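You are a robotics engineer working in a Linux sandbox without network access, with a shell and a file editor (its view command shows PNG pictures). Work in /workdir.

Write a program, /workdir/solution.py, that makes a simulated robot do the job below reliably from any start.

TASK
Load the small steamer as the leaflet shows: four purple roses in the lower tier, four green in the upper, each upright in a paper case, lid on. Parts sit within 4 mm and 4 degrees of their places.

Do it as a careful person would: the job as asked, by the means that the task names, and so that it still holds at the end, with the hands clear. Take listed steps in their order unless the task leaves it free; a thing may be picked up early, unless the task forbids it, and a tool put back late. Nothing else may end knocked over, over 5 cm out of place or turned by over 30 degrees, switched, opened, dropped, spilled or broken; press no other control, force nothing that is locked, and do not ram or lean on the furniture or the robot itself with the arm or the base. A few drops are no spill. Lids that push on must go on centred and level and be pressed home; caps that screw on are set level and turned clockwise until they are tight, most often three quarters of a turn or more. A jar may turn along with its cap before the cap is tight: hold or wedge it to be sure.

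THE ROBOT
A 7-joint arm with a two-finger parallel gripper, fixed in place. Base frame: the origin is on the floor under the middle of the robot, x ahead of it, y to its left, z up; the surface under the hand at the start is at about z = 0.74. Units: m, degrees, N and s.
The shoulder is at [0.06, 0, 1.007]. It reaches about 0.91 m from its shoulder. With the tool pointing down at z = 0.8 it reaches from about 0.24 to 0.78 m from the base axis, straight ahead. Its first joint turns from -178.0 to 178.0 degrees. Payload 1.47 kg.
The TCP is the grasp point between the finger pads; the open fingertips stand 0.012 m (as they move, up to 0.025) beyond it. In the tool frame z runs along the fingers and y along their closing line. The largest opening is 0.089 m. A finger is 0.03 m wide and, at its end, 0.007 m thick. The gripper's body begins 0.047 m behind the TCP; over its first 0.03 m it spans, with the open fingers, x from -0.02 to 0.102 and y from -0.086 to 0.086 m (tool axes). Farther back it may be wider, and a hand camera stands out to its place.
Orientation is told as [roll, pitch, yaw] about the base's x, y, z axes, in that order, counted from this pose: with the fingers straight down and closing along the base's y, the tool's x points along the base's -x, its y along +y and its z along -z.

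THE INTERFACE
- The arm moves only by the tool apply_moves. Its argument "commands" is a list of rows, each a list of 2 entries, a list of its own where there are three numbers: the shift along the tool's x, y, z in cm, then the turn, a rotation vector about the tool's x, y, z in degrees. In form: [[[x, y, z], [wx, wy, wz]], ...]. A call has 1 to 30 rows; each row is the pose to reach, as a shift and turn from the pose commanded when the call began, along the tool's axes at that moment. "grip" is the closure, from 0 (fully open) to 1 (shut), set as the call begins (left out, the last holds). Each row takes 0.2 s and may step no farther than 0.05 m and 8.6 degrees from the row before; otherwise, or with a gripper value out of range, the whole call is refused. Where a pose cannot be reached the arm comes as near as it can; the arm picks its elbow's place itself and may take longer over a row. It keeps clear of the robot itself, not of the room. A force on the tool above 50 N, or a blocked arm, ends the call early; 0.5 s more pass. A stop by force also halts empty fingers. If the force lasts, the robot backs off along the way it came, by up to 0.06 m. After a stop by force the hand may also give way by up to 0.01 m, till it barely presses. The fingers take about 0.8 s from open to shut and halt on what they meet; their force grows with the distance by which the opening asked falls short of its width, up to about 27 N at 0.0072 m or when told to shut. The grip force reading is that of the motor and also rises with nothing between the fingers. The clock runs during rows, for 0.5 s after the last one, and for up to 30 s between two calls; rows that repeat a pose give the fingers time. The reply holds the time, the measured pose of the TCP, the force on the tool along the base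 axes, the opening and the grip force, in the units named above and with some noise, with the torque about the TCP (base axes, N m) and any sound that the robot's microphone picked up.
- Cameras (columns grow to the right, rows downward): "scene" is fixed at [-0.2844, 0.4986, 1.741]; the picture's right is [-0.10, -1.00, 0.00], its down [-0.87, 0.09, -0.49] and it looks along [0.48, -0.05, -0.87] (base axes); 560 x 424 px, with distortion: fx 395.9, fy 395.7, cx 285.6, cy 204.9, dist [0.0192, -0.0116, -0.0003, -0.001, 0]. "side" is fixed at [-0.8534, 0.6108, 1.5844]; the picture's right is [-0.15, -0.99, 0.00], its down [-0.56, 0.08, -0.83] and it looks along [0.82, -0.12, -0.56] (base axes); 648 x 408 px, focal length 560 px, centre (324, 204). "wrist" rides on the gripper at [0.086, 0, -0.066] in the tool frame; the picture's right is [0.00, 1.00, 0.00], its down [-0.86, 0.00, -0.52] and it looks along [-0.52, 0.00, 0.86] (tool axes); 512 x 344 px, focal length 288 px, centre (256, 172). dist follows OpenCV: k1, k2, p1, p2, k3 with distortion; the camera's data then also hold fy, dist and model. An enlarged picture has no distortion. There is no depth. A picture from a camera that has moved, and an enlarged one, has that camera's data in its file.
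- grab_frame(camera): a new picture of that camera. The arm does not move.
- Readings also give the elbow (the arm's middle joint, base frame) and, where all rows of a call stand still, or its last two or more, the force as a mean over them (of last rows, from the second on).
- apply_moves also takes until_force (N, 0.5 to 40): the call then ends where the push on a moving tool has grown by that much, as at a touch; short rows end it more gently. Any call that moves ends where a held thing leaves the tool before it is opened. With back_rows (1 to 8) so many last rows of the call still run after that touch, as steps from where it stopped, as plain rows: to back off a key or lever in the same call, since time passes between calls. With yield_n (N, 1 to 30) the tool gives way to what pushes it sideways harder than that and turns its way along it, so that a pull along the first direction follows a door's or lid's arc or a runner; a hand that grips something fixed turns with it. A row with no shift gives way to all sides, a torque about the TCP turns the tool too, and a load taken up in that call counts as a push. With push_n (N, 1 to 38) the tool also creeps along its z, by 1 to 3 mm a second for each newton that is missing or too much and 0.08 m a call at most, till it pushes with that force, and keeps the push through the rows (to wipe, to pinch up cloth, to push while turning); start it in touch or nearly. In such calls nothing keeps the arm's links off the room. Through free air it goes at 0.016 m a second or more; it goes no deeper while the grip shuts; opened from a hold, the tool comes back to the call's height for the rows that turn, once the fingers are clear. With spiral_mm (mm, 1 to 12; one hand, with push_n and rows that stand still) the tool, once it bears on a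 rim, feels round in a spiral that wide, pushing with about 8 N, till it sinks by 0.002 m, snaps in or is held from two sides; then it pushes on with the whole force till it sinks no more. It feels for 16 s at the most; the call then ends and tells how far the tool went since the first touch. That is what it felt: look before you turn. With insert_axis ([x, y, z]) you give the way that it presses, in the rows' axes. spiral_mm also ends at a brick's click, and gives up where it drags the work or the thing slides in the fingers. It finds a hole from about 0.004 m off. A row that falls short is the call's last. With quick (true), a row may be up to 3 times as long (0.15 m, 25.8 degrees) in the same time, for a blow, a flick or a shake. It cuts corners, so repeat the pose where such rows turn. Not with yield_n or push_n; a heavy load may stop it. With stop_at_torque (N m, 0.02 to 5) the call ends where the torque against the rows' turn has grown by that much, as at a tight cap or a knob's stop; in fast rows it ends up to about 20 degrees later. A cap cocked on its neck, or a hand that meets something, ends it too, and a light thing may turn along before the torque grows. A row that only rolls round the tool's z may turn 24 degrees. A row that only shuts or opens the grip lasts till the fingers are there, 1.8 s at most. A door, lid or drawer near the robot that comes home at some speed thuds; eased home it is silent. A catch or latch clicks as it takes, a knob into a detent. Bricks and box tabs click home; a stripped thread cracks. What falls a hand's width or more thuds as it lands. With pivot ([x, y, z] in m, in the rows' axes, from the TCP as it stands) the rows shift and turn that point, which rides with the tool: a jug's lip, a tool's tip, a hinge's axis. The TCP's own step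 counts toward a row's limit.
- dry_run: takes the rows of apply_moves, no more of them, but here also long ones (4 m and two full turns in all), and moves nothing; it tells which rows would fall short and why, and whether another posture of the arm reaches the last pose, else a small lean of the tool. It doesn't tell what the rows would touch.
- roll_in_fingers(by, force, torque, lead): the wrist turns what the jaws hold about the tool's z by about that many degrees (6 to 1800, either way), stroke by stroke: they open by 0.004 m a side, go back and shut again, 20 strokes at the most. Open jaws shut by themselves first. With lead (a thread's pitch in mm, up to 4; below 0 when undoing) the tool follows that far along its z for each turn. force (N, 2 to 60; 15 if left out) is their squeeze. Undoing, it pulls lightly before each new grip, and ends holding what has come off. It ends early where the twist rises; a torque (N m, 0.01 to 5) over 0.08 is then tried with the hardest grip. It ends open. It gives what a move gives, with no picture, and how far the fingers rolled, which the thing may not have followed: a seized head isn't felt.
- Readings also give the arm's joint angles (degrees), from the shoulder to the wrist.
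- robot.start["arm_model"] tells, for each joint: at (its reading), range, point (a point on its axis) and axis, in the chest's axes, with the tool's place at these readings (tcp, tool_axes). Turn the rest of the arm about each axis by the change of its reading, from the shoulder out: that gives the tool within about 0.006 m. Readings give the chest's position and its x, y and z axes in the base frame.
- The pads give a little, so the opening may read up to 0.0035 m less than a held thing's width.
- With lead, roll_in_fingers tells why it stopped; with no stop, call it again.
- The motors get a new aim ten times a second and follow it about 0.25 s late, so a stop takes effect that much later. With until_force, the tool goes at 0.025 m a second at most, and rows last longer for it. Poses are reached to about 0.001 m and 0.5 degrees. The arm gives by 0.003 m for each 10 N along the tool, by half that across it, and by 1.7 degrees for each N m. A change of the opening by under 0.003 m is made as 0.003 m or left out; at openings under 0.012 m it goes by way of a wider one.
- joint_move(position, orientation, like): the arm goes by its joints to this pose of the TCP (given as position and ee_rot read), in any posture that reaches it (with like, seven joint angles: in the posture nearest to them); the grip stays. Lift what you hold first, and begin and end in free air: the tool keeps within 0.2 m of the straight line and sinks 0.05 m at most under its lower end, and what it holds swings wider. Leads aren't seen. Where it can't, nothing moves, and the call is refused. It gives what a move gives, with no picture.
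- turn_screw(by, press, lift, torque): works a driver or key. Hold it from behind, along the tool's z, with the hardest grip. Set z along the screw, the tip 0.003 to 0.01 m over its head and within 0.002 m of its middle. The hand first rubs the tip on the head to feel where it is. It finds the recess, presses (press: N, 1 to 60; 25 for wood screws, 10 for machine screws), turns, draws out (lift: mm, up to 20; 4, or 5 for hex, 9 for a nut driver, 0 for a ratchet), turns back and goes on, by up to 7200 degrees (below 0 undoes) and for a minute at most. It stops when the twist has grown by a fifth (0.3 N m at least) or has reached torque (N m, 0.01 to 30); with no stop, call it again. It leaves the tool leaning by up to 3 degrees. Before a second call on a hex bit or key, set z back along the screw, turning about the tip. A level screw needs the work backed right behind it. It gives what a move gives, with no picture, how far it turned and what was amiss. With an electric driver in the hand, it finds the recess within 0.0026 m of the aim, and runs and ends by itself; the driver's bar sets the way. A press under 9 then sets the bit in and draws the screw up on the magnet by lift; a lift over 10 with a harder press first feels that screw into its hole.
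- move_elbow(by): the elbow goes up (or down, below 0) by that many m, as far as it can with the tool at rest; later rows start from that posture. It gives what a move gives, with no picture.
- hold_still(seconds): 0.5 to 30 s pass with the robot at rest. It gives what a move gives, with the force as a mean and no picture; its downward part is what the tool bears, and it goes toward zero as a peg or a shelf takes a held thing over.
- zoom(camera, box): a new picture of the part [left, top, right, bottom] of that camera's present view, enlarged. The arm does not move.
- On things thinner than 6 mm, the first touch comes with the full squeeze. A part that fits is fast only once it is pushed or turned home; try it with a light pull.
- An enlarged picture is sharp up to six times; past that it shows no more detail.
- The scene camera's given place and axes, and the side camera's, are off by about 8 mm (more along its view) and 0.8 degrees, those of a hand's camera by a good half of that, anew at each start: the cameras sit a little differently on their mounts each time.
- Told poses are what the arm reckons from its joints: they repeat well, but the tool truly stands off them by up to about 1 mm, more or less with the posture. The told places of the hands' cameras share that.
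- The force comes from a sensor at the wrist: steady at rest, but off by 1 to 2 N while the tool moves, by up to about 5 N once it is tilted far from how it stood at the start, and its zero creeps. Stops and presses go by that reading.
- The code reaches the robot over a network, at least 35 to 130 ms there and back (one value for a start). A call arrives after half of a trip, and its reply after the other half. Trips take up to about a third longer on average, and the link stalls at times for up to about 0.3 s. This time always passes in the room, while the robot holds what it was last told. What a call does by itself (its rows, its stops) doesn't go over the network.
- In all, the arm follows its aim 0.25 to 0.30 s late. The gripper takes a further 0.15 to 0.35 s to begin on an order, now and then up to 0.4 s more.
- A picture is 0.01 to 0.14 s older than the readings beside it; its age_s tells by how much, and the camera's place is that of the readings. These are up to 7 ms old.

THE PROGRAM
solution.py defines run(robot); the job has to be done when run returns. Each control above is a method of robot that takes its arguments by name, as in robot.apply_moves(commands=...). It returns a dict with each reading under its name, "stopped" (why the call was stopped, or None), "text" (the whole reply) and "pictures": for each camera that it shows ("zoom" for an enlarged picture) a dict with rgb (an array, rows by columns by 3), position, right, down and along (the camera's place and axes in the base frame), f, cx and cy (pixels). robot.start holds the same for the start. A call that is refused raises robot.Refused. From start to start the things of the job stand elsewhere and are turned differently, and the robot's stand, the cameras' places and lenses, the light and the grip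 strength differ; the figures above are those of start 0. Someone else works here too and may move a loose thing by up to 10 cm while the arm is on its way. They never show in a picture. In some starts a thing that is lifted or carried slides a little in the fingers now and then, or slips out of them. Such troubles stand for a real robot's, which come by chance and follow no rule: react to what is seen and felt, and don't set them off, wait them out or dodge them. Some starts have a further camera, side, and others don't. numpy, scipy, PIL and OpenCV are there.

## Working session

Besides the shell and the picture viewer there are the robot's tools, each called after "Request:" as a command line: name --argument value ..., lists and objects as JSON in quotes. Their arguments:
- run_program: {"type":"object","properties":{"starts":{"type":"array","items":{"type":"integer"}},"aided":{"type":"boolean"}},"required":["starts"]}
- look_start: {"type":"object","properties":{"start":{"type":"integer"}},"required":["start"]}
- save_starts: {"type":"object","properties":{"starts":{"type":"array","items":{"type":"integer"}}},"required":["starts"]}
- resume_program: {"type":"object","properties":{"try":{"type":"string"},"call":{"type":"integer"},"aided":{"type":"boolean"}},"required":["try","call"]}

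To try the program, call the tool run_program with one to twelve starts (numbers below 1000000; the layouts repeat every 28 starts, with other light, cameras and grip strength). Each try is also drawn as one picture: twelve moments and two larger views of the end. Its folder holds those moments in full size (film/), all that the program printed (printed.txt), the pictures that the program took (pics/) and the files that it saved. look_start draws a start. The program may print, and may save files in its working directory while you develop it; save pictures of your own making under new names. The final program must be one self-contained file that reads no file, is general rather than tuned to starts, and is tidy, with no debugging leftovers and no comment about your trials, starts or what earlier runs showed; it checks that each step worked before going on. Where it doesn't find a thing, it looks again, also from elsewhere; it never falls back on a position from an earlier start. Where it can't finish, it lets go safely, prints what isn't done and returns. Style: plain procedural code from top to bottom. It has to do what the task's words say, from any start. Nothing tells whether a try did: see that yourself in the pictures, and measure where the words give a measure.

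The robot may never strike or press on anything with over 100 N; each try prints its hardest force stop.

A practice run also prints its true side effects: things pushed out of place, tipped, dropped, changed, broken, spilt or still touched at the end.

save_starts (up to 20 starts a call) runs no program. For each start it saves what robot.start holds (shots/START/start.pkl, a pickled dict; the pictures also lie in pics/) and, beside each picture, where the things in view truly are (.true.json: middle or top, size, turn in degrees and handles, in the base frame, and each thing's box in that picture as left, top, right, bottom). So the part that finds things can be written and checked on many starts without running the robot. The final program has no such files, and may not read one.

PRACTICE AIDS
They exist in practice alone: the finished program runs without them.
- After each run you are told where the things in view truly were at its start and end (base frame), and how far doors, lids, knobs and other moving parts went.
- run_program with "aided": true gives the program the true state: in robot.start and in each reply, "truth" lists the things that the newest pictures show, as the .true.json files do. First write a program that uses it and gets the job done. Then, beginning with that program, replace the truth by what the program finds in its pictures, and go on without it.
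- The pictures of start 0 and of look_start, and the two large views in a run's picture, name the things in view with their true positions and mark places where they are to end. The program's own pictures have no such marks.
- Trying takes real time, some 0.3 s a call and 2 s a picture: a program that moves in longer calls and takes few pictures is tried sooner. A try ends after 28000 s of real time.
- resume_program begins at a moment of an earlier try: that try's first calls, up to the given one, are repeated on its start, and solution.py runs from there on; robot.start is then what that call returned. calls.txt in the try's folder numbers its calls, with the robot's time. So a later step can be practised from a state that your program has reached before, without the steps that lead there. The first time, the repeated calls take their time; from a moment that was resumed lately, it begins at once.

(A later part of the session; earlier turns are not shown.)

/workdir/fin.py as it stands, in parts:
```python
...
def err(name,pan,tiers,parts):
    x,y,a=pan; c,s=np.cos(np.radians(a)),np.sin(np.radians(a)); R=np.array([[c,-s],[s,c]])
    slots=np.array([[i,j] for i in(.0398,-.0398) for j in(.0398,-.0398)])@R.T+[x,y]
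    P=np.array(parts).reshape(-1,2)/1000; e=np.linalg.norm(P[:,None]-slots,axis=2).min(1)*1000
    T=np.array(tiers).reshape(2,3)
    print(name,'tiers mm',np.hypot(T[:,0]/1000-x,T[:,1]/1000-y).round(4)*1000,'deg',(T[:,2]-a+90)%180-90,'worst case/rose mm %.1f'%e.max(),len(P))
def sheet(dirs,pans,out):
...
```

Request:
run_program --starts '[114,115,116,117,118,119,120,121,122,123,124,125]'

```text
start 114: the program ran to its end; ended at 1095 s after 508 calls; force stops 0; side effects: none; picture: runs/050_start114/film.png
truly, at the start (base frame, m): small steamer pan middle [0.595, 0.458, 0.77], turned -45.0 degrees; small steamer tier middle [0.392, 0.614, 0.776], turned -43.0 degrees; paper case middle [0.332, 0.437, 0.748], turned -41.0 degrees; purple dough rose middle [0.677, 0.028, 0.758], turned 148.0 degrees; paper case middle [0.292, 0.512, 0.748], turned -37.0 degrees; purple dough rose middle [0.634, 0.184, 0.758], turned -53.0 degrees; paper case middle [0.219, 0.585, 0.748], turned -11.0 degrees; purple dough rose middle [0.872, 0.121, 0.758], turned 55.0 degrees; paper case middle [0.031, 0.66, 0.748], turned 21.0 degrees; purple dough rose middle [0.837, 0.055, 0.758], turned 44.0 degrees; small steamer tier middle [0.752, 0.25, 0.776], turned -45.0 degrees; paper case middle [0.248, 0.414, 0.748], turned -144.0 degrees; green dough rose middle [0.565, 0.224, 0.758], turned -80.0 degrees; paper case middle [0.242, 0.742, 0.748], turned 130.0 degrees; green dough rose middle [0.501, 0.132, 0.758], turned 127.0 degrees; paper case middle [0.146, 0.495, 0.748], turned -7.0 degrees
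truly, at the end (base frame, m): small steamer pan middle [0.595, 0.458, 0.77], turned -45.0 degrees; small steamer tier middle [0.596, 0.458, 0.886], turned -45.0 degrees; paper case middle [0.596, 0.514, 0.873], turned 58.0 degrees; purple dough rose middle [0.598, 0.402, 0.825], turned -179.0 degrees; paper case middle [0.651, 0.457, 0.873], turned -153.0 degrees; purple dough rose middle [0.538, 0.458, 0.825], turned 20.0 degrees; paper case middle [0.538, 0.458, 0.812], turned 104.0 degrees; purple dough rose middle [0.653, 0.458, 0.825], turned 60.0 degrees; paper case middle [0.596, 0.401, 0.812], turned -161.0 degrees; purple dough rose middle [0.597, 0.514, 0.825], turned 141.0 degrees; small steamer tier middle [0.596, 0.458, 0.825], turned -45.0 degrees; paper case middle [0.54, 0.457, 0.873], turned 32.0 degrees; green dough rose middle [0.597, 0.401, 0.886], turned -93.0 degrees; paper case middle [0.653, 0.458, 0.812], turned 13.0 degrees; green dough rose middle [0.54, 0.458, 0.886], turned -140.0 degrees; paper case middle [0.596, 0.402, 0.873], turned -176.0 degrees
Setback: the purple rose has moved
The steamer is loaded.

start 115: the program ran to its end; ended at 1128 s after 534 calls; force stops 0; side effects: none; picture: runs/050_start115/film.png
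truly, at the start (base frame, m): small steamer pan middle [0.733, 0.076, 0.77], turned -95.0 degrees; small steamer tier middle [0.728, 0.337, 0.776], turned -97.0 degrees; paper case middle [0.575, 0.231, 0.748], turned -22.0 degrees; purple dough rose middle [0.43, -0.108, 0.758], turned -103.0 degrees; paper case middle [0.453, 0.577, 0.748], turned 17.0 degrees; purple dough rose middle [0.565, -0.115, 0.758], turned -10.0 degrees; paper case middle [0.62, 0.647, 0.748], turned 85.0 degrees; purple dough rose middle [0.49, -0.453, 0.758], turned -96.0 degrees; paper case middle [0.579, 0.366, 0.748], turned 111.0 degrees; purple dough rose middle [0.443, -0.233, 0.758], turned 64.0 degrees; small steamer tier middle [0.715, -0.24, 0.776], turned -89.0 degrees; paper case middle [0.485, 0.209, 0.748], turned 85.0 degrees; green dough rose middle [0.546, -0.231, 0.758], turned -73.0 degrees; paper case middle [0.449, 0.302, 0.748], turned 57.0 degrees; green dough rose middle [0.515, -0.314, 0.758], turned 47.0 degrees; paper case middle [0.453, 0.395, 0.748], turned -70.0 degrees
truly, at the end (base frame, m): small steamer pan middle [0.733, 0.076, 0.77], turned -95.0 degrees; small steamer tier middle [0.734, 0.075, 0.886], turned -95.0 degrees; paper case middle [0.778, 0.112, 0.873], turned -32.0 degrees; purple dough rose middle [0.69, 0.038, 0.825], turned 180.0 degrees; paper case middle [0.776, 0.111, 0.812], turned 8.0 degrees; purple dough rose middle [0.769, 0.031, 0.825], turned -12.0 degrees; paper case middle [0.769, 0.032, 0.812], turned 2.0 degrees; purple dough rose middle [0.776, 0.11, 0.825], turned -9.0 degrees; paper case middle [0.691, 0.039, 0.812], turned -40.0 degrees; purple dough rose middle [0.696, 0.119, 0.825], turned -65.0 degrees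; small steamer tier middle [0.733, 0.075, 0.825], turned -95.0 degrees; paper case middle [0.69, 0.04, 0.873], turned -140.0 degrees; green dough rose middle [0.698, 0.118, 0.886], turned 116.0 degrees; paper case middle [0.697, 0.119, 0.873], turned -158.0 degrees; green dough rose middle [0.77, 0.032, 0.886], turned 6.0 degrees; paper case middle [0.769, 0.032, 0.873], turned 132.0 degrees
Setback: the paper case is not in the hand
The steamer is loaded.

start 116: the program ran to its end; ended at 1297 s after 620 calls; force stops 0; side effects: none; picture: runs/050_start116/film.png
truly, at the start (base frame, m): small steamer pan middle [0.525, 0.513, 0.77], turned -44.0 degrees; small steamer tier middle [0.327, 0.674, 0.776], turned -45.0 degrees; paper case middle [0.461, 0.182, 0.748], turned -156.0 degrees; purple dough rose middle [0.605, 0.264, 0.758], turned 19.0 degrees; paper case middle [0.021, 0.697, 0.748], turned -52.0 degrees; purple dough rose middle [0.638, 0.082, 0.758], turned -124.0 degrees; paper case middle [0.13, 0.745, 0.748], turned 77.0 degrees; purple dough rose middle [0.664, 0.156, 0.758], turned -150.0 degrees; paper case middle [0.155, 0.592, 0.748], turned 40.0 degrees; purple dough rose middle [0.741, 0.119, 0.758], turned -80.0 degrees; small steamer tier middle [0.864, 0.249, 0.776], turned 138.0 degrees; paper case middle [0.26, 0.415, 0.748], turned -87.0 degrees; green dough rose middle [0.721, 0.401, 0.758], turned -162.0 degrees; paper case middle [0.322, 0.489, 0.748], turned -41.0 degrees; green dough rose middle [0.524, 0.123, 0.758], turned 91.0 degrees; paper case middle [-0.032, 0.626, 0.748], turned -47.0 degrees
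truly, at the end (base frame, m): small steamer pan middle [0.525, 0.513, 0.77], turned -44.0 degrees; small steamer tier middle [0.524, 0.514, 0.886], turned -45.0 degrees; paper case middle [0.525, 0.457, 0.873], turned 164.0 degrees; purple dough rose middle [0.469, 0.513, 0.825], turned 48.0 degrees; paper case middle [0.581, 0.514, 0.812], turned -137.0 degrees; purple dough rose middle [0.524, 0.457, 0.825], turned -97.0 degrees; paper case middle [0.524, 0.569, 0.812], turned 103.0 degrees; purple dough rose middle [0.58, 0.515, 0.825], turned -180.0 degrees; paper case middle [0.524, 0.458, 0.812], turned -141.0 degrees; purple dough rose middle [0.523, 0.568, 0.825], turned 3.0 degrees; small steamer tier middle [0.525, 0.513, 0.825], turned 135.0 degrees; paper case middle [0.468, 0.513, 0.873], turned -39.0 degrees; green dough rose middle [0.522, 0.569, 0.886], turned -111.0 degrees; paper case middle [0.579, 0.514, 0.873], turned -29.0 degrees; green dough rose middle [0.524, 0.456, 0.886], turned 152.0 degrees; paper case middle [0.47, 0.513, 0.812], turned 39.0 degrees
Setback: the pictures of the tier do not agree
Setback: the tier has moved
Setback: the purple rose has slid in the fingers
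Setback: the purple rose is not in the hand
Setback: the green rose has slid in the fingers
Setback: the green rose has slid in the fingers
Setback: the green rose has slid in the fingers
The steamer is loaded.

start 117: the program ran to its end; ended at 1218 s after 565 calls; force stops 0; side effects: none; picture: runs/050_start117/film.png
truly, at the start (base frame, m): small steamer pan middle [0.55, 0.386, 0.77], turned -46.0 degrees; small steamer tier middle [0.353, 0.563, 0.776], turned -41.0 degrees; paper case middle [0.323, 0.323, 0.748], turned 52.0 degrees; purple dough rose middle [0.63, 0.131, 0.758], turned -38.0 degrees; paper case middle [0.267, 0.439, 0.748], turned 6.0 degrees; purple dough rose middle [0.658, -0.016, 0.758], turned -36.0 degrees; paper case middle [0.047, 0.463, 0.748], turned -131.0 degrees; purple dough rose middle [0.751, -0.18, 0.758], turned -80.0 degrees; paper case middle [0.167, 0.481, 0.748], turned -33.0 degrees; purple dough rose middle [0.531, 0.154, 0.758], turned 72.0 degrees; small steamer tier middle [0.81, 0.11, 0.776], turned -129.0 degrees; paper case middle [0.235, 0.266, 0.748], turned 35.0 degrees; green dough rose middle [0.343, 0.092, 0.758], turned -47.0 degrees; paper case middle [0.168, 0.321, 0.748], turned -30.0 degrees; green dough rose middle [0.495, 0.086, 0.758], turned 158.0 degrees; paper case middle [0.115, 0.406, 0.748], turned -19.0 degrees
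truly, at the end (base frame, m): small steamer pan middle [0.551, 0.385, 0.77], turned -46.0 degrees; small steamer tier middle [0.552, 0.386, 0.886], turned -46.0 degrees; paper case middle [0.496, 0.386, 0.812], turned -107.0 degrees; purple dough rose middle [0.55, 0.329, 0.825], turned -14.0 degrees; paper case middle [0.552, 0.33, 0.812], turned -86.0 degrees; purple dough rose middle [0.552, 0.44, 0.825], turned 54.0 degrees; paper case middle [0.495, 0.387, 0.873], turned 99.0 degrees; purple dough rose middle [0.608, 0.384, 0.825], turned -66.0 degrees; paper case middle [0.552, 0.441, 0.812], turned -88.0 degrees; purple dough rose middle [0.495, 0.386, 0.825], turned -76.0 degrees; small steamer tier middle [0.552, 0.385, 0.825], turned -46.0 degrees; paper case middle [0.551, 0.33, 0.873], turned 161.0 degrees; green dough rose middle [0.494, 0.387, 0.886], turned -24.0 degrees; paper case middle [0.552, 0.442, 0.873], turned -94.0 degrees; green dough rose middle [0.551, 0.33, 0.886], turned 121.0 degrees; paper case middle [0.607, 0.384, 0.873], turned -27.0 degrees
Setback: the paper case is not in the hand
The steamer is loaded.

start 118: the program ran to its end; ended at 1230 s after 573 calls; force stops 0; side effects: none; picture: runs/050_start118/film.png
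truly, at the start (base frame, m): small steamer pan middle [0.552, 0.385, 0.77], turned -47.0 degrees; small steamer tier middle [0.339, 0.551, 0.776], turned -57.0 degrees; paper case middle [0.28, 0.277, 0.748], turned -30.0 degrees; purple dough rose middle [0.506, 0.079, 0.758], turned -36.0 degrees; paper case middle [0.277, 0.385, 0.748], turned -42.0 degrees; purple dough rose middle [0.576, 0.135, 0.758], turned -59.0 degrees; paper case middle [0.148, 0.496, 0.748], turned -9.0 degrees; purple dough rose middle [0.659, -0.086, 0.758], turned 150.0 degrees; paper case middle [0.203, 0.677, 0.748], turned -132.0 degrees; purple dough rose middle [0.84, -0.096, 0.758], turned -11.0 degrees; small steamer tier middle [0.769, 0.087, 0.776], turned 139.0 degrees; paper case middle [0.119, 0.4, 0.748], turned 53.0 degrees; green dough rose middle [0.483, -0.005, 0.758], turned 64.0 degrees; paper case middle [0.169, 0.331, 0.748], turned -24.0 degrees; green dough rose middle [0.557, 0.033, 0.758], turned -127.0 degrees; paper case middle [0.045, 0.545, 0.748], turned 155.0 degrees
truly, at the end (base frame, m): small steamer pan middle [0.552, 0.385, 0.77], turned -47.0 degrees; small steamer tier middle [0.552, 0.385, 0.886], turned 133.0 degrees; paper case middle [0.551, 0.328, 0.873], turned -91.0 degrees; purple dough rose middle [0.496, 0.385, 0.825], turned 70.0 degrees; paper case middle [0.608, 0.383, 0.873], turned 179.0 degrees; purple dough rose middle [0.551, 0.329, 0.825], turned 162.0 degrees; paper case middle [0.551, 0.328, 0.812], turned -126.0 degrees; purple dough rose middle [0.554, 0.441, 0.825], turned -110.0 degrees; paper case middle [0.608, 0.382, 0.812], turned 107.0 degrees; purple dough rose middle [0.608, 0.383, 0.825], turned -6.0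 degrees; small steamer tier middle [0.551, 0.385, 0.825], turned 134.0 degrees; paper case middle [0.553, 0.441, 0.873], turned 99.0 degrees; green dough rose middle [0.496, 0.386, 0.886], turned -171.0 degrees; paper case middle [0.495, 0.386, 0.873], turned 0.0 degrees; green dough rose middle [0.551, 0.327, 0.886], turned 82.0 degrees; paper case middle [0.552, 0.441, 0.812], turned -160.0 degrees
Setback: the paper case is not in the hand
Setback: the paper case is not in the hand
The steamer is loaded.

start 119: the program ran to its end; ended at 1097 s after 521 calls; force stops 0; side effects: none; picture: runs/050_start119/film.png
truly, at the start (base frame, m): small steamer pan middle [0.594, 0.437, 0.77], turned -42.0 degrees; small steamer tier middle [0.381, 0.619, 0.776], turned -47.0 degrees; paper case middle [0.341, 0.432, 0.748], turned -177.0 degrees; purple dough rose middle [0.61, 0.212, 0.758], turned 23.0 degrees; paper case middle [0.249, 0.782, 0.748], turned -94.0 degrees; purple dough rose middle [0.709, 0.12, 0.758], turned 153.0 degrees; paper case middle [0.253, 0.531, 0.748], turned -127.0 degrees; purple dough rose middle [0.716, -0.117, 0.758], turned 110.0 degrees; paper case middle [0.208, 0.69, 0.748], turned 167.0 degrees; purple dough rose middle [0.86, 0.021, 0.758], turned 142.0 degrees; small steamer tier middle [0.797, 0.256, 0.776], turned -51.0 degrees; paper case middle [0.3, 0.329, 0.748], turned -48.0 degrees; green dough rose middle [0.527, 0.174, 0.758], turned -126.0 degrees; paper case middle [0.225, 0.386, 0.748], turned 33.0 degrees; green dough rose middle [0.608, 0.054, 0.758], turned 37.0 degrees; paper case middle [0.166, 0.489, 0.748], turned -29.0 degrees
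truly, at the end (base frame, m): small steamer pan middle [0.594, 0.437, 0.77], turned -42.0 degrees; small steamer tier middle [0.595, 0.437, 0.886], turned -43.0 degrees; paper case middle [0.537, 0.434, 0.812], turned -5.0 degrees; purple dough rose middle [0.539, 0.435, 0.825], turned -177.0 degrees; paper case middle [0.65, 0.438, 0.812], turned -134.0 degrees; purple dough rose middle [0.595, 0.381, 0.825], turned 57.0 degrees; paper case middle [0.591, 0.493, 0.873], turned -160.0 degrees; purple dough rose middle [0.593, 0.494, 0.825], turned -150.0 degrees; paper case middle [0.593, 0.493, 0.812], turned -125.0 degrees; purple dough rose middle [0.65, 0.439, 0.825], turned 132.0 degrees; small steamer tier middle [0.594, 0.437, 0.825], turned -43.0 degrees; paper case middle [0.538, 0.434, 0.873], turned 155.0 degrees; green dough rose middle [0.537, 0.434, 0.886], turned -37.0 degrees; paper case middle [0.597, 0.381, 0.873], turned -53.0 degrees; green dough rose middle [0.597, 0.381, 0.886], turned 98.0 degrees; paper case middle [0.65, 0.439, 0.873], turned -17.0 degrees
Setback: the paper case has moved
Setback: the paper case is not in the hand
The steamer is loaded.

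start 120: the program ran to its end; ended at 1023 s after 486 calls; force stops 0; side effects: none; picture: runs/050_start120/film.png
truly, at the start (base frame, m): small steamer pan middle [0.555, 0.513, 0.77], turned 134.0 degrees; small steamer tier middle [0.347, 0.678, 0.776], turned -51.0 degrees; paper case middle [0.284, 0.457, 0.748], turned -90.0 degrees; purple dough rose middle [0.622, 0.136, 0.758], turned -2.0 degrees; paper case middle [0.187, 0.492, 0.748], turned -42.0 degrees; purple dough rose middle [0.518, 0.216, 0.758], turned 68.0 degrees; paper case middle [0.16, 0.577, 0.748], turned -27.0 degrees; purple dough rose middle [0.516, 0.112, 0.758], turned 107.0 degrees; paper case middle [0.183, 0.811, 0.748], turned -120.0 degrees; purple dough rose middle [0.741, -0.046, 0.758], turned 42.0 degrees; small steamer tier middle [0.704, 0.324, 0.776], turned 40.0 degrees; paper case middle [0.239, 0.361, 0.748], turned 58.0 degrees; green dough rose middle [0.422, 0.157, 0.758], turned 130.0 degrees; paper case middle [0.067, 0.702, 0.748], turned 124.0 degrees; green dough rose middle [0.705, 0.114, 0.758], turned 71.0 degrees; paper case middle [0.052, 0.57, 0.748], turned -131.0 degrees
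truly, at the end (base frame, m): small steamer pan middle [0.555, 0.513, 0.77], turned 134.0 degrees; small steamer tier middle [0.556, 0.514, 0.886], turned -46.0 degrees; paper case middle [0.612, 0.512, 0.873], turned 141.0 degrees; purple dough rose middle [0.611, 0.512, 0.825], turned -72.0 degrees; paper case middle [0.5, 0.515, 0.873], turned 59.0 degrees; purple dough rose middle [0.499, 0.514, 0.825], turned 119.0 degrees; paper case middle [0.555, 0.457, 0.812], turned 163.0 degrees; purple dough rose middle [0.555, 0.456, 0.825], turned 71.0 degrees; paper case middle [0.557, 0.569, 0.812], turned -91.0 degrees; purple dough rose middle [0.556, 0.569, 0.825], turned 163.0 degrees; small steamer tier middle [0.556, 0.513, 0.825], turned -46.0 degrees; paper case middle [0.553, 0.457, 0.873], turned -165.0 degrees; green dough rose middle [0.554, 0.456, 0.886], turned 133.0 degrees; paper case middle [0.611, 0.512, 0.812], turned 53.0 degrees; green dough rose middle [0.611, 0.511, 0.886], turned 100.0 degrees; paper case middle [0.556, 0.568, 0.873], turned -78.0 degrees
The steamer is loaded.

start 121: the program ran to its end; ended at 1137 s after 555 calls; force stops 0; side effects: none; picture: runs/050_start121/film.png
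truly, at the start (base frame, m): small steamer pan middle [0.525, 0.417, 0.77], turned -43.0 degrees; small steamer tier middle [0.303, 0.758, 0.776], turned -146.0 degrees; paper case middle [0.14, 0.443, 0.748], turned -156.0 degrees; purple dough rose middle [0.582, 0.157, 0.758], turned -146.0 degrees; paper case middle [0.169, 0.539, 0.748], turned 102.0 degrees; purple dough rose middle [0.616, -0.013, 0.758], turned 142.0 degrees; paper case middle [-0.08, 0.637, 0.748], turned -143.0 degrees; purple dough rose middle [0.798, -0.08, 0.758], turned 150.0 degrees; paper case middle [0.092, 0.601, 0.748], turned -7.0 degrees; purple dough rose middle [0.715, 0.066, 0.758], turned -146.0 degrees; small steamer tier middle [0.783, 0.233, 0.776], turned -42.0 degrees; paper case middle [0.204, 0.366, 0.748], turned -33.0 degrees; green dough rose middle [0.519, 0.207, 0.758], turned 23.0 degrees; paper case middle [0.342, 0.516, 0.748], turned -71.0 degrees; green dough rose middle [0.422, 0.156, 0.758], turned 29.0 degrees; paper case middle [0.012, 0.554, 0.748], turned 27.0 degrees
truly, at the end (base frame, m): small steamer pan middle [0.525, 0.417, 0.77], turned -43.0 degrees; small steamer tier middle [0.526, 0.416, 0.886], turned 136.0 degrees; paper case middle [0.527, 0.362, 0.873], turned -36.0 degrees; purple dough rose middle [0.47, 0.416, 0.825], turned -78.0 degrees; paper case middle [0.524, 0.473, 0.873], turned 170.0 degrees; purple dough rose middle [0.529, 0.363, 0.825], turned -158.0 degrees; paper case middle [0.524, 0.474, 0.812], turned -117.0 degrees; purple dough rose middle [0.583, 0.42, 0.825], turned 160.0 degrees; paper case middle [0.528, 0.362, 0.812], turned -146.0 degrees; purple dough rose middle [0.523, 0.474, 0.825], turned -59.0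 degrees; small steamer tier middle [0.527, 0.418, 0.825], turned -44.0 degrees; paper case middle [0.47, 0.416, 0.873], turned 3.0 degrees; green dough rose middle [0.525, 0.473, 0.886], turned 137.0 degrees; paper case middle [0.47, 0.417, 0.812], turned 93.0 degrees; green dough rose middle [0.469, 0.416, 0.886], turned 99.0 degrees; paper case middle [0.583, 0.418, 0.873], turned -97.0 degrees
Setback: the paper case is not in the hand
The steamer is loaded.

start 122: the program ran to its end; ended at 1141 s after 530 calls; force stops 0; side effects: none; picture: runs/050_start122/film.png
truly, at the start (base frame, m): small steamer pan middle [0.615, 0.021, 0.77], turned -87.0 degrees; small steamer tier middle [0.667, 0.389, 0.776], turned -98.0 degrees; paper case middle [0.315, 0.28, 0.748], turned -88.0 degrees; purple dough rose middle [0.378, -0.29, 0.758], turned -162.0 degrees; paper case middle [0.41, 0.186, 0.748], turned 99.0 degrees; purple dough rose middle [0.604, -0.487, 0.758], turned 167.0 degrees; paper case middle [0.5, 0.344, 0.748], turned 66.0 degrees; purple dough rose middle [0.332, -0.412, 0.758], turned 52.0 degrees; paper case middle [0.5, 0.588, 0.748], turned -55.0 degrees; purple dough rose middle [0.515, -0.39, 0.758], turned -25.0 degrees; small steamer tier middle [0.66, -0.245, 0.776], turned -90.0 degrees; paper case middle [0.628, 0.202, 0.748], turned -107.0 degrees; green dough rose middle [0.509, -0.476, 0.758], turned 79.0 degrees; paper case middle [0.509, 0.426, 0.748], turned 5.0 degrees; green dough rose middle [0.479, -0.199, 0.758], turned -127.0 degrees; paper case middle [0.402, 0.357, 0.748], turned 108.0 degrees
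truly, at the end (base frame, m): small steamer pan middle [0.615, 0.021, 0.77], turned -87.0 degrees; small steamer tier middle [0.616, 0.021, 0.886], turned 94.0 degrees; paper case middle [0.572, 0.057, 0.873], turned 87.0 degrees; purple dough rose middle [0.573, 0.057, 0.825], turned -96.0 degrees; paper case middle [0.579, -0.021, 0.873], turned -135.0 degrees; purple dough rose middle [0.658, -0.016, 0.825], turned 165.0 degrees; paper case middle [0.657, -0.017, 0.873], turned 37.0 degrees; purple dough rose middle [0.578, -0.022, 0.825], turned 36.0 degrees; paper case middle [0.658, -0.018, 0.812], turned -145.0 degrees; purple dough rose middle [0.652, 0.063, 0.825], turned 63.0 degrees; small steamer tier middle [0.615, 0.02, 0.825], turned -86.0 degrees; paper case middle [0.574, 0.058, 0.812], turned 84.0 degrees; green dough rose middle [0.657, -0.018, 0.886], turned 83.0 degrees; paper case middle [0.579, -0.021, 0.812], turned -165.0 degrees; green dough rose middle [0.577, -0.023, 0.886], turned -52.0 degrees; paper case middle [0.651, 0.064, 0.873], turned 176.0 degrees
Setback: the purple rose has slid in the fingers
The steamer is loaded.

start 123: the program ran to its end; ended at 1225 s after 596 calls; force stops 0; side effects: none; picture: runs/050_start123/film.png
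truly, at the start (base frame, m): small steamer pan middle [0.496, 0.47, 0.77], turned 44.0 degrees; small steamer tier middle [0.265, 0.761, 0.776], turned -140.0 degrees; paper case middle [0.403, 0.672, 0.748], turned 157.0 degrees; purple dough rose middle [0.419, 0.242, 0.758], turned -75.0 degrees; paper case middle [0.329, 0.602, 0.748], turned 172.0 degrees; purple dough rose middle [0.525, 0.201, 0.758], turned 69.0 degrees; paper case middle [0.15, 0.575, 0.748], turned -15.0 degrees; purple dough rose middle [0.614, 0.021, 0.758], turned 58.0 degrees; paper case middle [0.016, 0.744, 0.748], turned 100.0 degrees; purple dough rose middle [0.748, 0.047, 0.758], turned -179.0 degrees; small steamer tier middle [0.668, 0.315, 0.776], turned -38.0 degrees; paper case middle [0.27, 0.524, 0.748], turned 36.0 degrees; green dough rose middle [0.379, 0.156, 0.758], turned -163.0 degrees; paper case middle [0.189, 0.43, 0.748], turned -14.0 degrees; green dough rose middle [0.458, 0.122, 0.758], turned 21.0 degrees; paper case middle [0.039, 0.639, 0.748], turned -31.0 degrees
truly, at the end (base frame, m): small steamer pan middle [0.496, 0.47, 0.77], turned 44.0 degrees; small steamer tier middle [0.495, 0.47, 0.886], turned -136.0 degrees; paper case middle [0.496, 0.526, 0.812], turned 163.0 degrees; purple dough rose middle [0.494, 0.412, 0.825], turned -8.0 degrees; paper case middle [0.44, 0.471, 0.812], turned -88.0 degrees; purple dough rose middle [0.44, 0.471, 0.825], turned -89.0 degrees; paper case middle [0.552, 0.47, 0.873], turned -53.0 degrees; purple dough rose middle [0.552, 0.468, 0.825], turned 72.0 degrees; paper case middle [0.552, 0.468, 0.812], turned 0.0 degrees; purple dough rose middle [0.496, 0.526, 0.825], turned -93.0 degrees; small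 steamer tier middle [0.497, 0.47, 0.825], turned 44.0 degrees; paper case middle [0.438, 0.472, 0.873], turned 171.0 degrees; green dough rose middle [0.495, 0.415, 0.886], turned -148.0 degrees; paper case middle [0.494, 0.414, 0.873], turned -121.0 degrees; green dough rose middle [0.438, 0.472, 0.886], turned -108.0 degrees; paper case middle [0.496, 0.526, 0.873], turned -19.0 degrees
Setback: the paper case has moved
The steamer is loaded.

start 124: the program ran to its end; ended at 1066 s after 492 calls; force stops 0; side effects: none; picture: runs/050_start124/film.png
truly, at the start (base frame, m): small steamer pan middle [0.661, -0.042, 0.77], turned -86.0 degrees; small steamer tier middle [0.696, 0.333, 0.776], turned 75.0 degrees; paper case middle [0.599, 0.144, 0.748], turned 28.0 degrees; purple dough rose middle [0.379, -0.274, 0.758], turned 16.0 degrees; paper case middle [0.423, 0.213, 0.748], turned -92.0 degrees; purple dough rose middle [0.491, -0.268, 0.758], turned -33.0 degrees; paper case middle [0.398, 0.3, 0.748], turned -149.0 degrees; purple dough rose middle [0.629, -0.476, 0.758], turned 0.0 degrees; paper case middle [0.444, 0.486, 0.748], turned -125.0 degrees; purple dough rose middle [0.553, -0.567, 0.758], turned 32.0 degrees; small steamer tier middle [0.654, -0.302, 0.776], turned -81.0 degrees; paper case middle [0.486, 0.3, 0.748], turned 10.0 degrees; green dough rose middle [0.5, -0.181, 0.758], turned 125.0 degrees; paper case middle [0.707, 0.14, 0.748], turned -130.0 degrees; green dough rose middle [0.505, -0.35, 0.758], turned 42.0 degrees; paper case middle [0.413, 0.394, 0.748], turned -121.0 degrees
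truly, at the end (base frame, m): small steamer pan middle [0.662, -0.041, 0.77], turned -86.0 degrees; small steamer tier middle [0.663, -0.042, 0.886], turned -87.0 degrees; paper case middle [0.62, -0.006, 0.812], turned 174.0 degrees; purple dough rose middle [0.619, -0.006, 0.825], turned 56.0 degrees; paper case middle [0.62, -0.005, 0.873], turned -62.0 degrees; purple dough rose middle [0.624, -0.085, 0.825], turned 36.0 degrees; paper case middle [0.625, -0.083, 0.873], turned 109.0 degrees; paper case middle [0.626, -0.084, 0.812], turned 24.0 degrees; purple dough rose middle [0.703, -0.079, 0.825], turned 35.0 degrees; small steamer tier middle [0.663, -0.042, 0.825], turned -86.0 degrees; paper case middle [0.7, 0.0, 0.873], turned 83.0 degrees; green dough rose middle [0.621, -0.004, 0.886], turned 164.0 degrees; paper case middle [0.704, -0.078, 0.812], turned -109.0 degrees; green dough rose middle [0.7, 0.001, 0.886], turned 140.0 degrees; paper case middle [0.703, -0.08, 0.873], turned -152.0 degrees; green dough rose middle [0.705, -0.08, 0.886], turned 127.0 degrees
Setback: the green rose has slid in the fingers
The steamer is loaded.

start 125: the program ran to its end; ended at 1023 s after 478 calls; force stops 0; side effects: none; picture: runs/050_start125/film.png
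truly, at the start (base frame, m): small steamer pan middle [0.475, 0.418, 0.77], turned -57.0 degrees; small steamer tier middle [0.265, 0.592, 0.776], turned -50.0 degrees; paper case middle [-0.036, 0.527, 0.748], turned -84.0 degrees; purple dough rose middle [0.515, 0.08, 0.758], turned -18.0 degrees; paper case middle [0.229, 0.393, 0.748], turned 41.0 degrees; purple dough rose middle [0.479, 0.169, 0.758], turned -25.0 degrees; paper case middle [0.183, 0.808, 0.748], turned -2.0 degrees; purple dough rose middle [0.658, -0.15, 0.758], turned 12.0 degrees; paper case middle [0.112, 0.529, 0.748], turned 17.0 degrees; purple dough rose middle [0.581, 0.037, 0.758], turned -16.0 degrees; small steamer tier middle [0.646, 0.215, 0.776], turned -45.0 degrees; paper case middle [0.158, 0.313, 0.748], turned 70.0 degrees; green dough rose middle [0.534, -0.053, 0.758], turned 31.0 degrees; paper case middle [0.135, 0.406, 0.748], turned -41.0 degrees; green dough rose middle [0.759, 0.07, 0.758], turned 92.0 degrees; paper case middle [0.034, 0.47, 0.748], turned -122.0 degrees
truly, at the end (base frame, m): small steamer pan middle [0.475, 0.418, 0.77], turned -57.0 degrees; small steamer tier middle [0.475, 0.42, 0.886], turned -57.0 degrees; paper case middle [0.421, 0.43, 0.812], turned -76.0 degrees; purple dough rose middle [0.42, 0.43, 0.825], turned 77.0 degrees; paper case middle [0.53, 0.408, 0.873], turned 39.0 degrees; purple dough rose middle [0.464, 0.363, 0.825], turned -10.0 degrees; paper case middle [0.529, 0.408, 0.812], turned -79.0 degrees; purple dough rose middle [0.487, 0.473, 0.825], turned 103.0 degrees; paper case middle [0.463, 0.364, 0.812], turned -115.0 degrees; purple dough rose middle [0.529, 0.407, 0.825], turned 7.0 degrees; small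 steamer tier middle [0.475, 0.419, 0.825], turned 123.0 degrees; paper case middle [0.464, 0.364, 0.873], turned 172.0 degrees; green dough rose middle [0.42, 0.43, 0.886], turned 143.0 degrees; paper case middle [0.42, 0.429, 0.873], turned 132.0 degrees; green dough rose middle [0.488, 0.474, 0.886], turned 164.0 degrees; paper case middle [0.488, 0.473, 0.873], turned 150.0 degrees
The steamer is loaded.
```

```bash
cd /workdir; cat > f50.py <<'E'
from fin import *
D={
114:((.595,.458,-45),[596,458,-45,596,458,-45],[596,514,598,402,651,457,538,458,538,458,653,458,596,401,597,514,540,457,597,401,653,458,540,458,596,402]),
115:((.733,.076,-95),[734,75,-95,733,75,-95],[778,112,690,38,776,111,769,31,769,32,776,110,691,39,696,119,690,40,698,118,697,119,770,32,769,32]),
116:((.525,.513,-44),[524,514,-45,525,513,135],[525,457,469,513,581,514,524,457,524,569,580,515,524,458,523,568,468,513,522,569,579,514,524,456,470,513]),
117:((.551,.385,-46),[552,386,-46,552,385,-46],[496,386,550,329,552,330,552,440,495,387,608,384,552,441,495,386,551,330,494,387,552,442,551,330,607,384]),
118:((.552,.385,-47),[552,385,133,551,385,134],[551,328,496,385,608,383,551,329,551,328,554,441,608,382,608,383,553,441,496,386,495,386,551,327,552,441]),
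119:((.594,.437,-42),[595,437,-43,594,437,-43],[537,434,539,435,650,438,595,381,591,493,593,494,593,493,650,439,538,434,537,434,597,381,597,381,650,439]),
120:((.555,.513,134),[556,514,-46,556,513,-46],[612,512,611,512,500,515,499,514,555,457,555,456,557,569,556,569,553,457,554,456,611,512,611,511,556,568]),
121:((.525,.417,-43),[526,416,136,527,418,-44],[527,362,470,416,524,473,529,363,524,474,583,420,528,362,523,474,470,416,525,473,470,417,469,416,583,418]),
122:((.615,.021,-87),[616,21,94,615,20,-86],[572,57,573,57,579,-21,658,-16,657,-17,578,-22,658,-18,652,63,574,58,657,-18,579,-21,577,-23,651,64]),
123:((.496,.47,44),[495,470,-136,497,470,44],[496,526,494,412,440,471,440,471,552,470,552,468,552,468,496,526,438,472,495,415,494,414,438,472,496,526]),
124:((.662,-.041,-86),[663,-42,-87,663,-42,-86],[620,-6,619,-6,620,-5,624,-85,625,-83,626,-84,703,-79,700,0,621,-4,704,-78,700,1,703,-80,705,-80]),
125:((.475,.418,-57),[475,420,-57,475,419,123],[421,430,420,430,530,408,464,363,529,408,487,473,463,364,529,407,464,364,420,430,420,429,488,474,488,473])}
for k,v in D.items(): err(k,*v)
sheet([f'runs/050_start{k}' for k in D],[v[0] for v in D.values()],'v/end50.png')
E
python f50.py
```

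```text
114 tiers mm [1. 1.] deg [0 0] worst case/rose mm 3.0 13
115 tiers mm [1.4 1. ] deg [0 0] worst case/rose mm 2.2 13
116 tiers mm [1.4 0. ] deg [-1 -1] worst case/rose mm 2.4 13
117 tiers mm [1.4 1. ] deg [0 0] worst case/rose mm 2.4 13
118 tiers mm [0. 1.] deg [0 1] worst case/rose mm 2.0 13
119 tiers mm [1. 0.] deg [-1 -1] worst case/rose mm 2.1 13
120 tiers mm [1.4 1. ] deg [0 0] worst case/rose mm 1.6 13
121 tiers mm [1.4 2.2] deg [-1 -1] worst case/rose mm 3.0 13
122 tiers mm [1. 1.] deg [1 1] worst case/rose mm 2.2 13
123 tiers mm [1. 1.] deg [0 0] worst case/rose mm 2.0 13
124 tiers mm [1.4 1.4] deg [-1  0] worst case/rose mm 2.5 13
125 tiers mm [2. 1.] deg [0 0] worst case/rose mm 2.0 13
```

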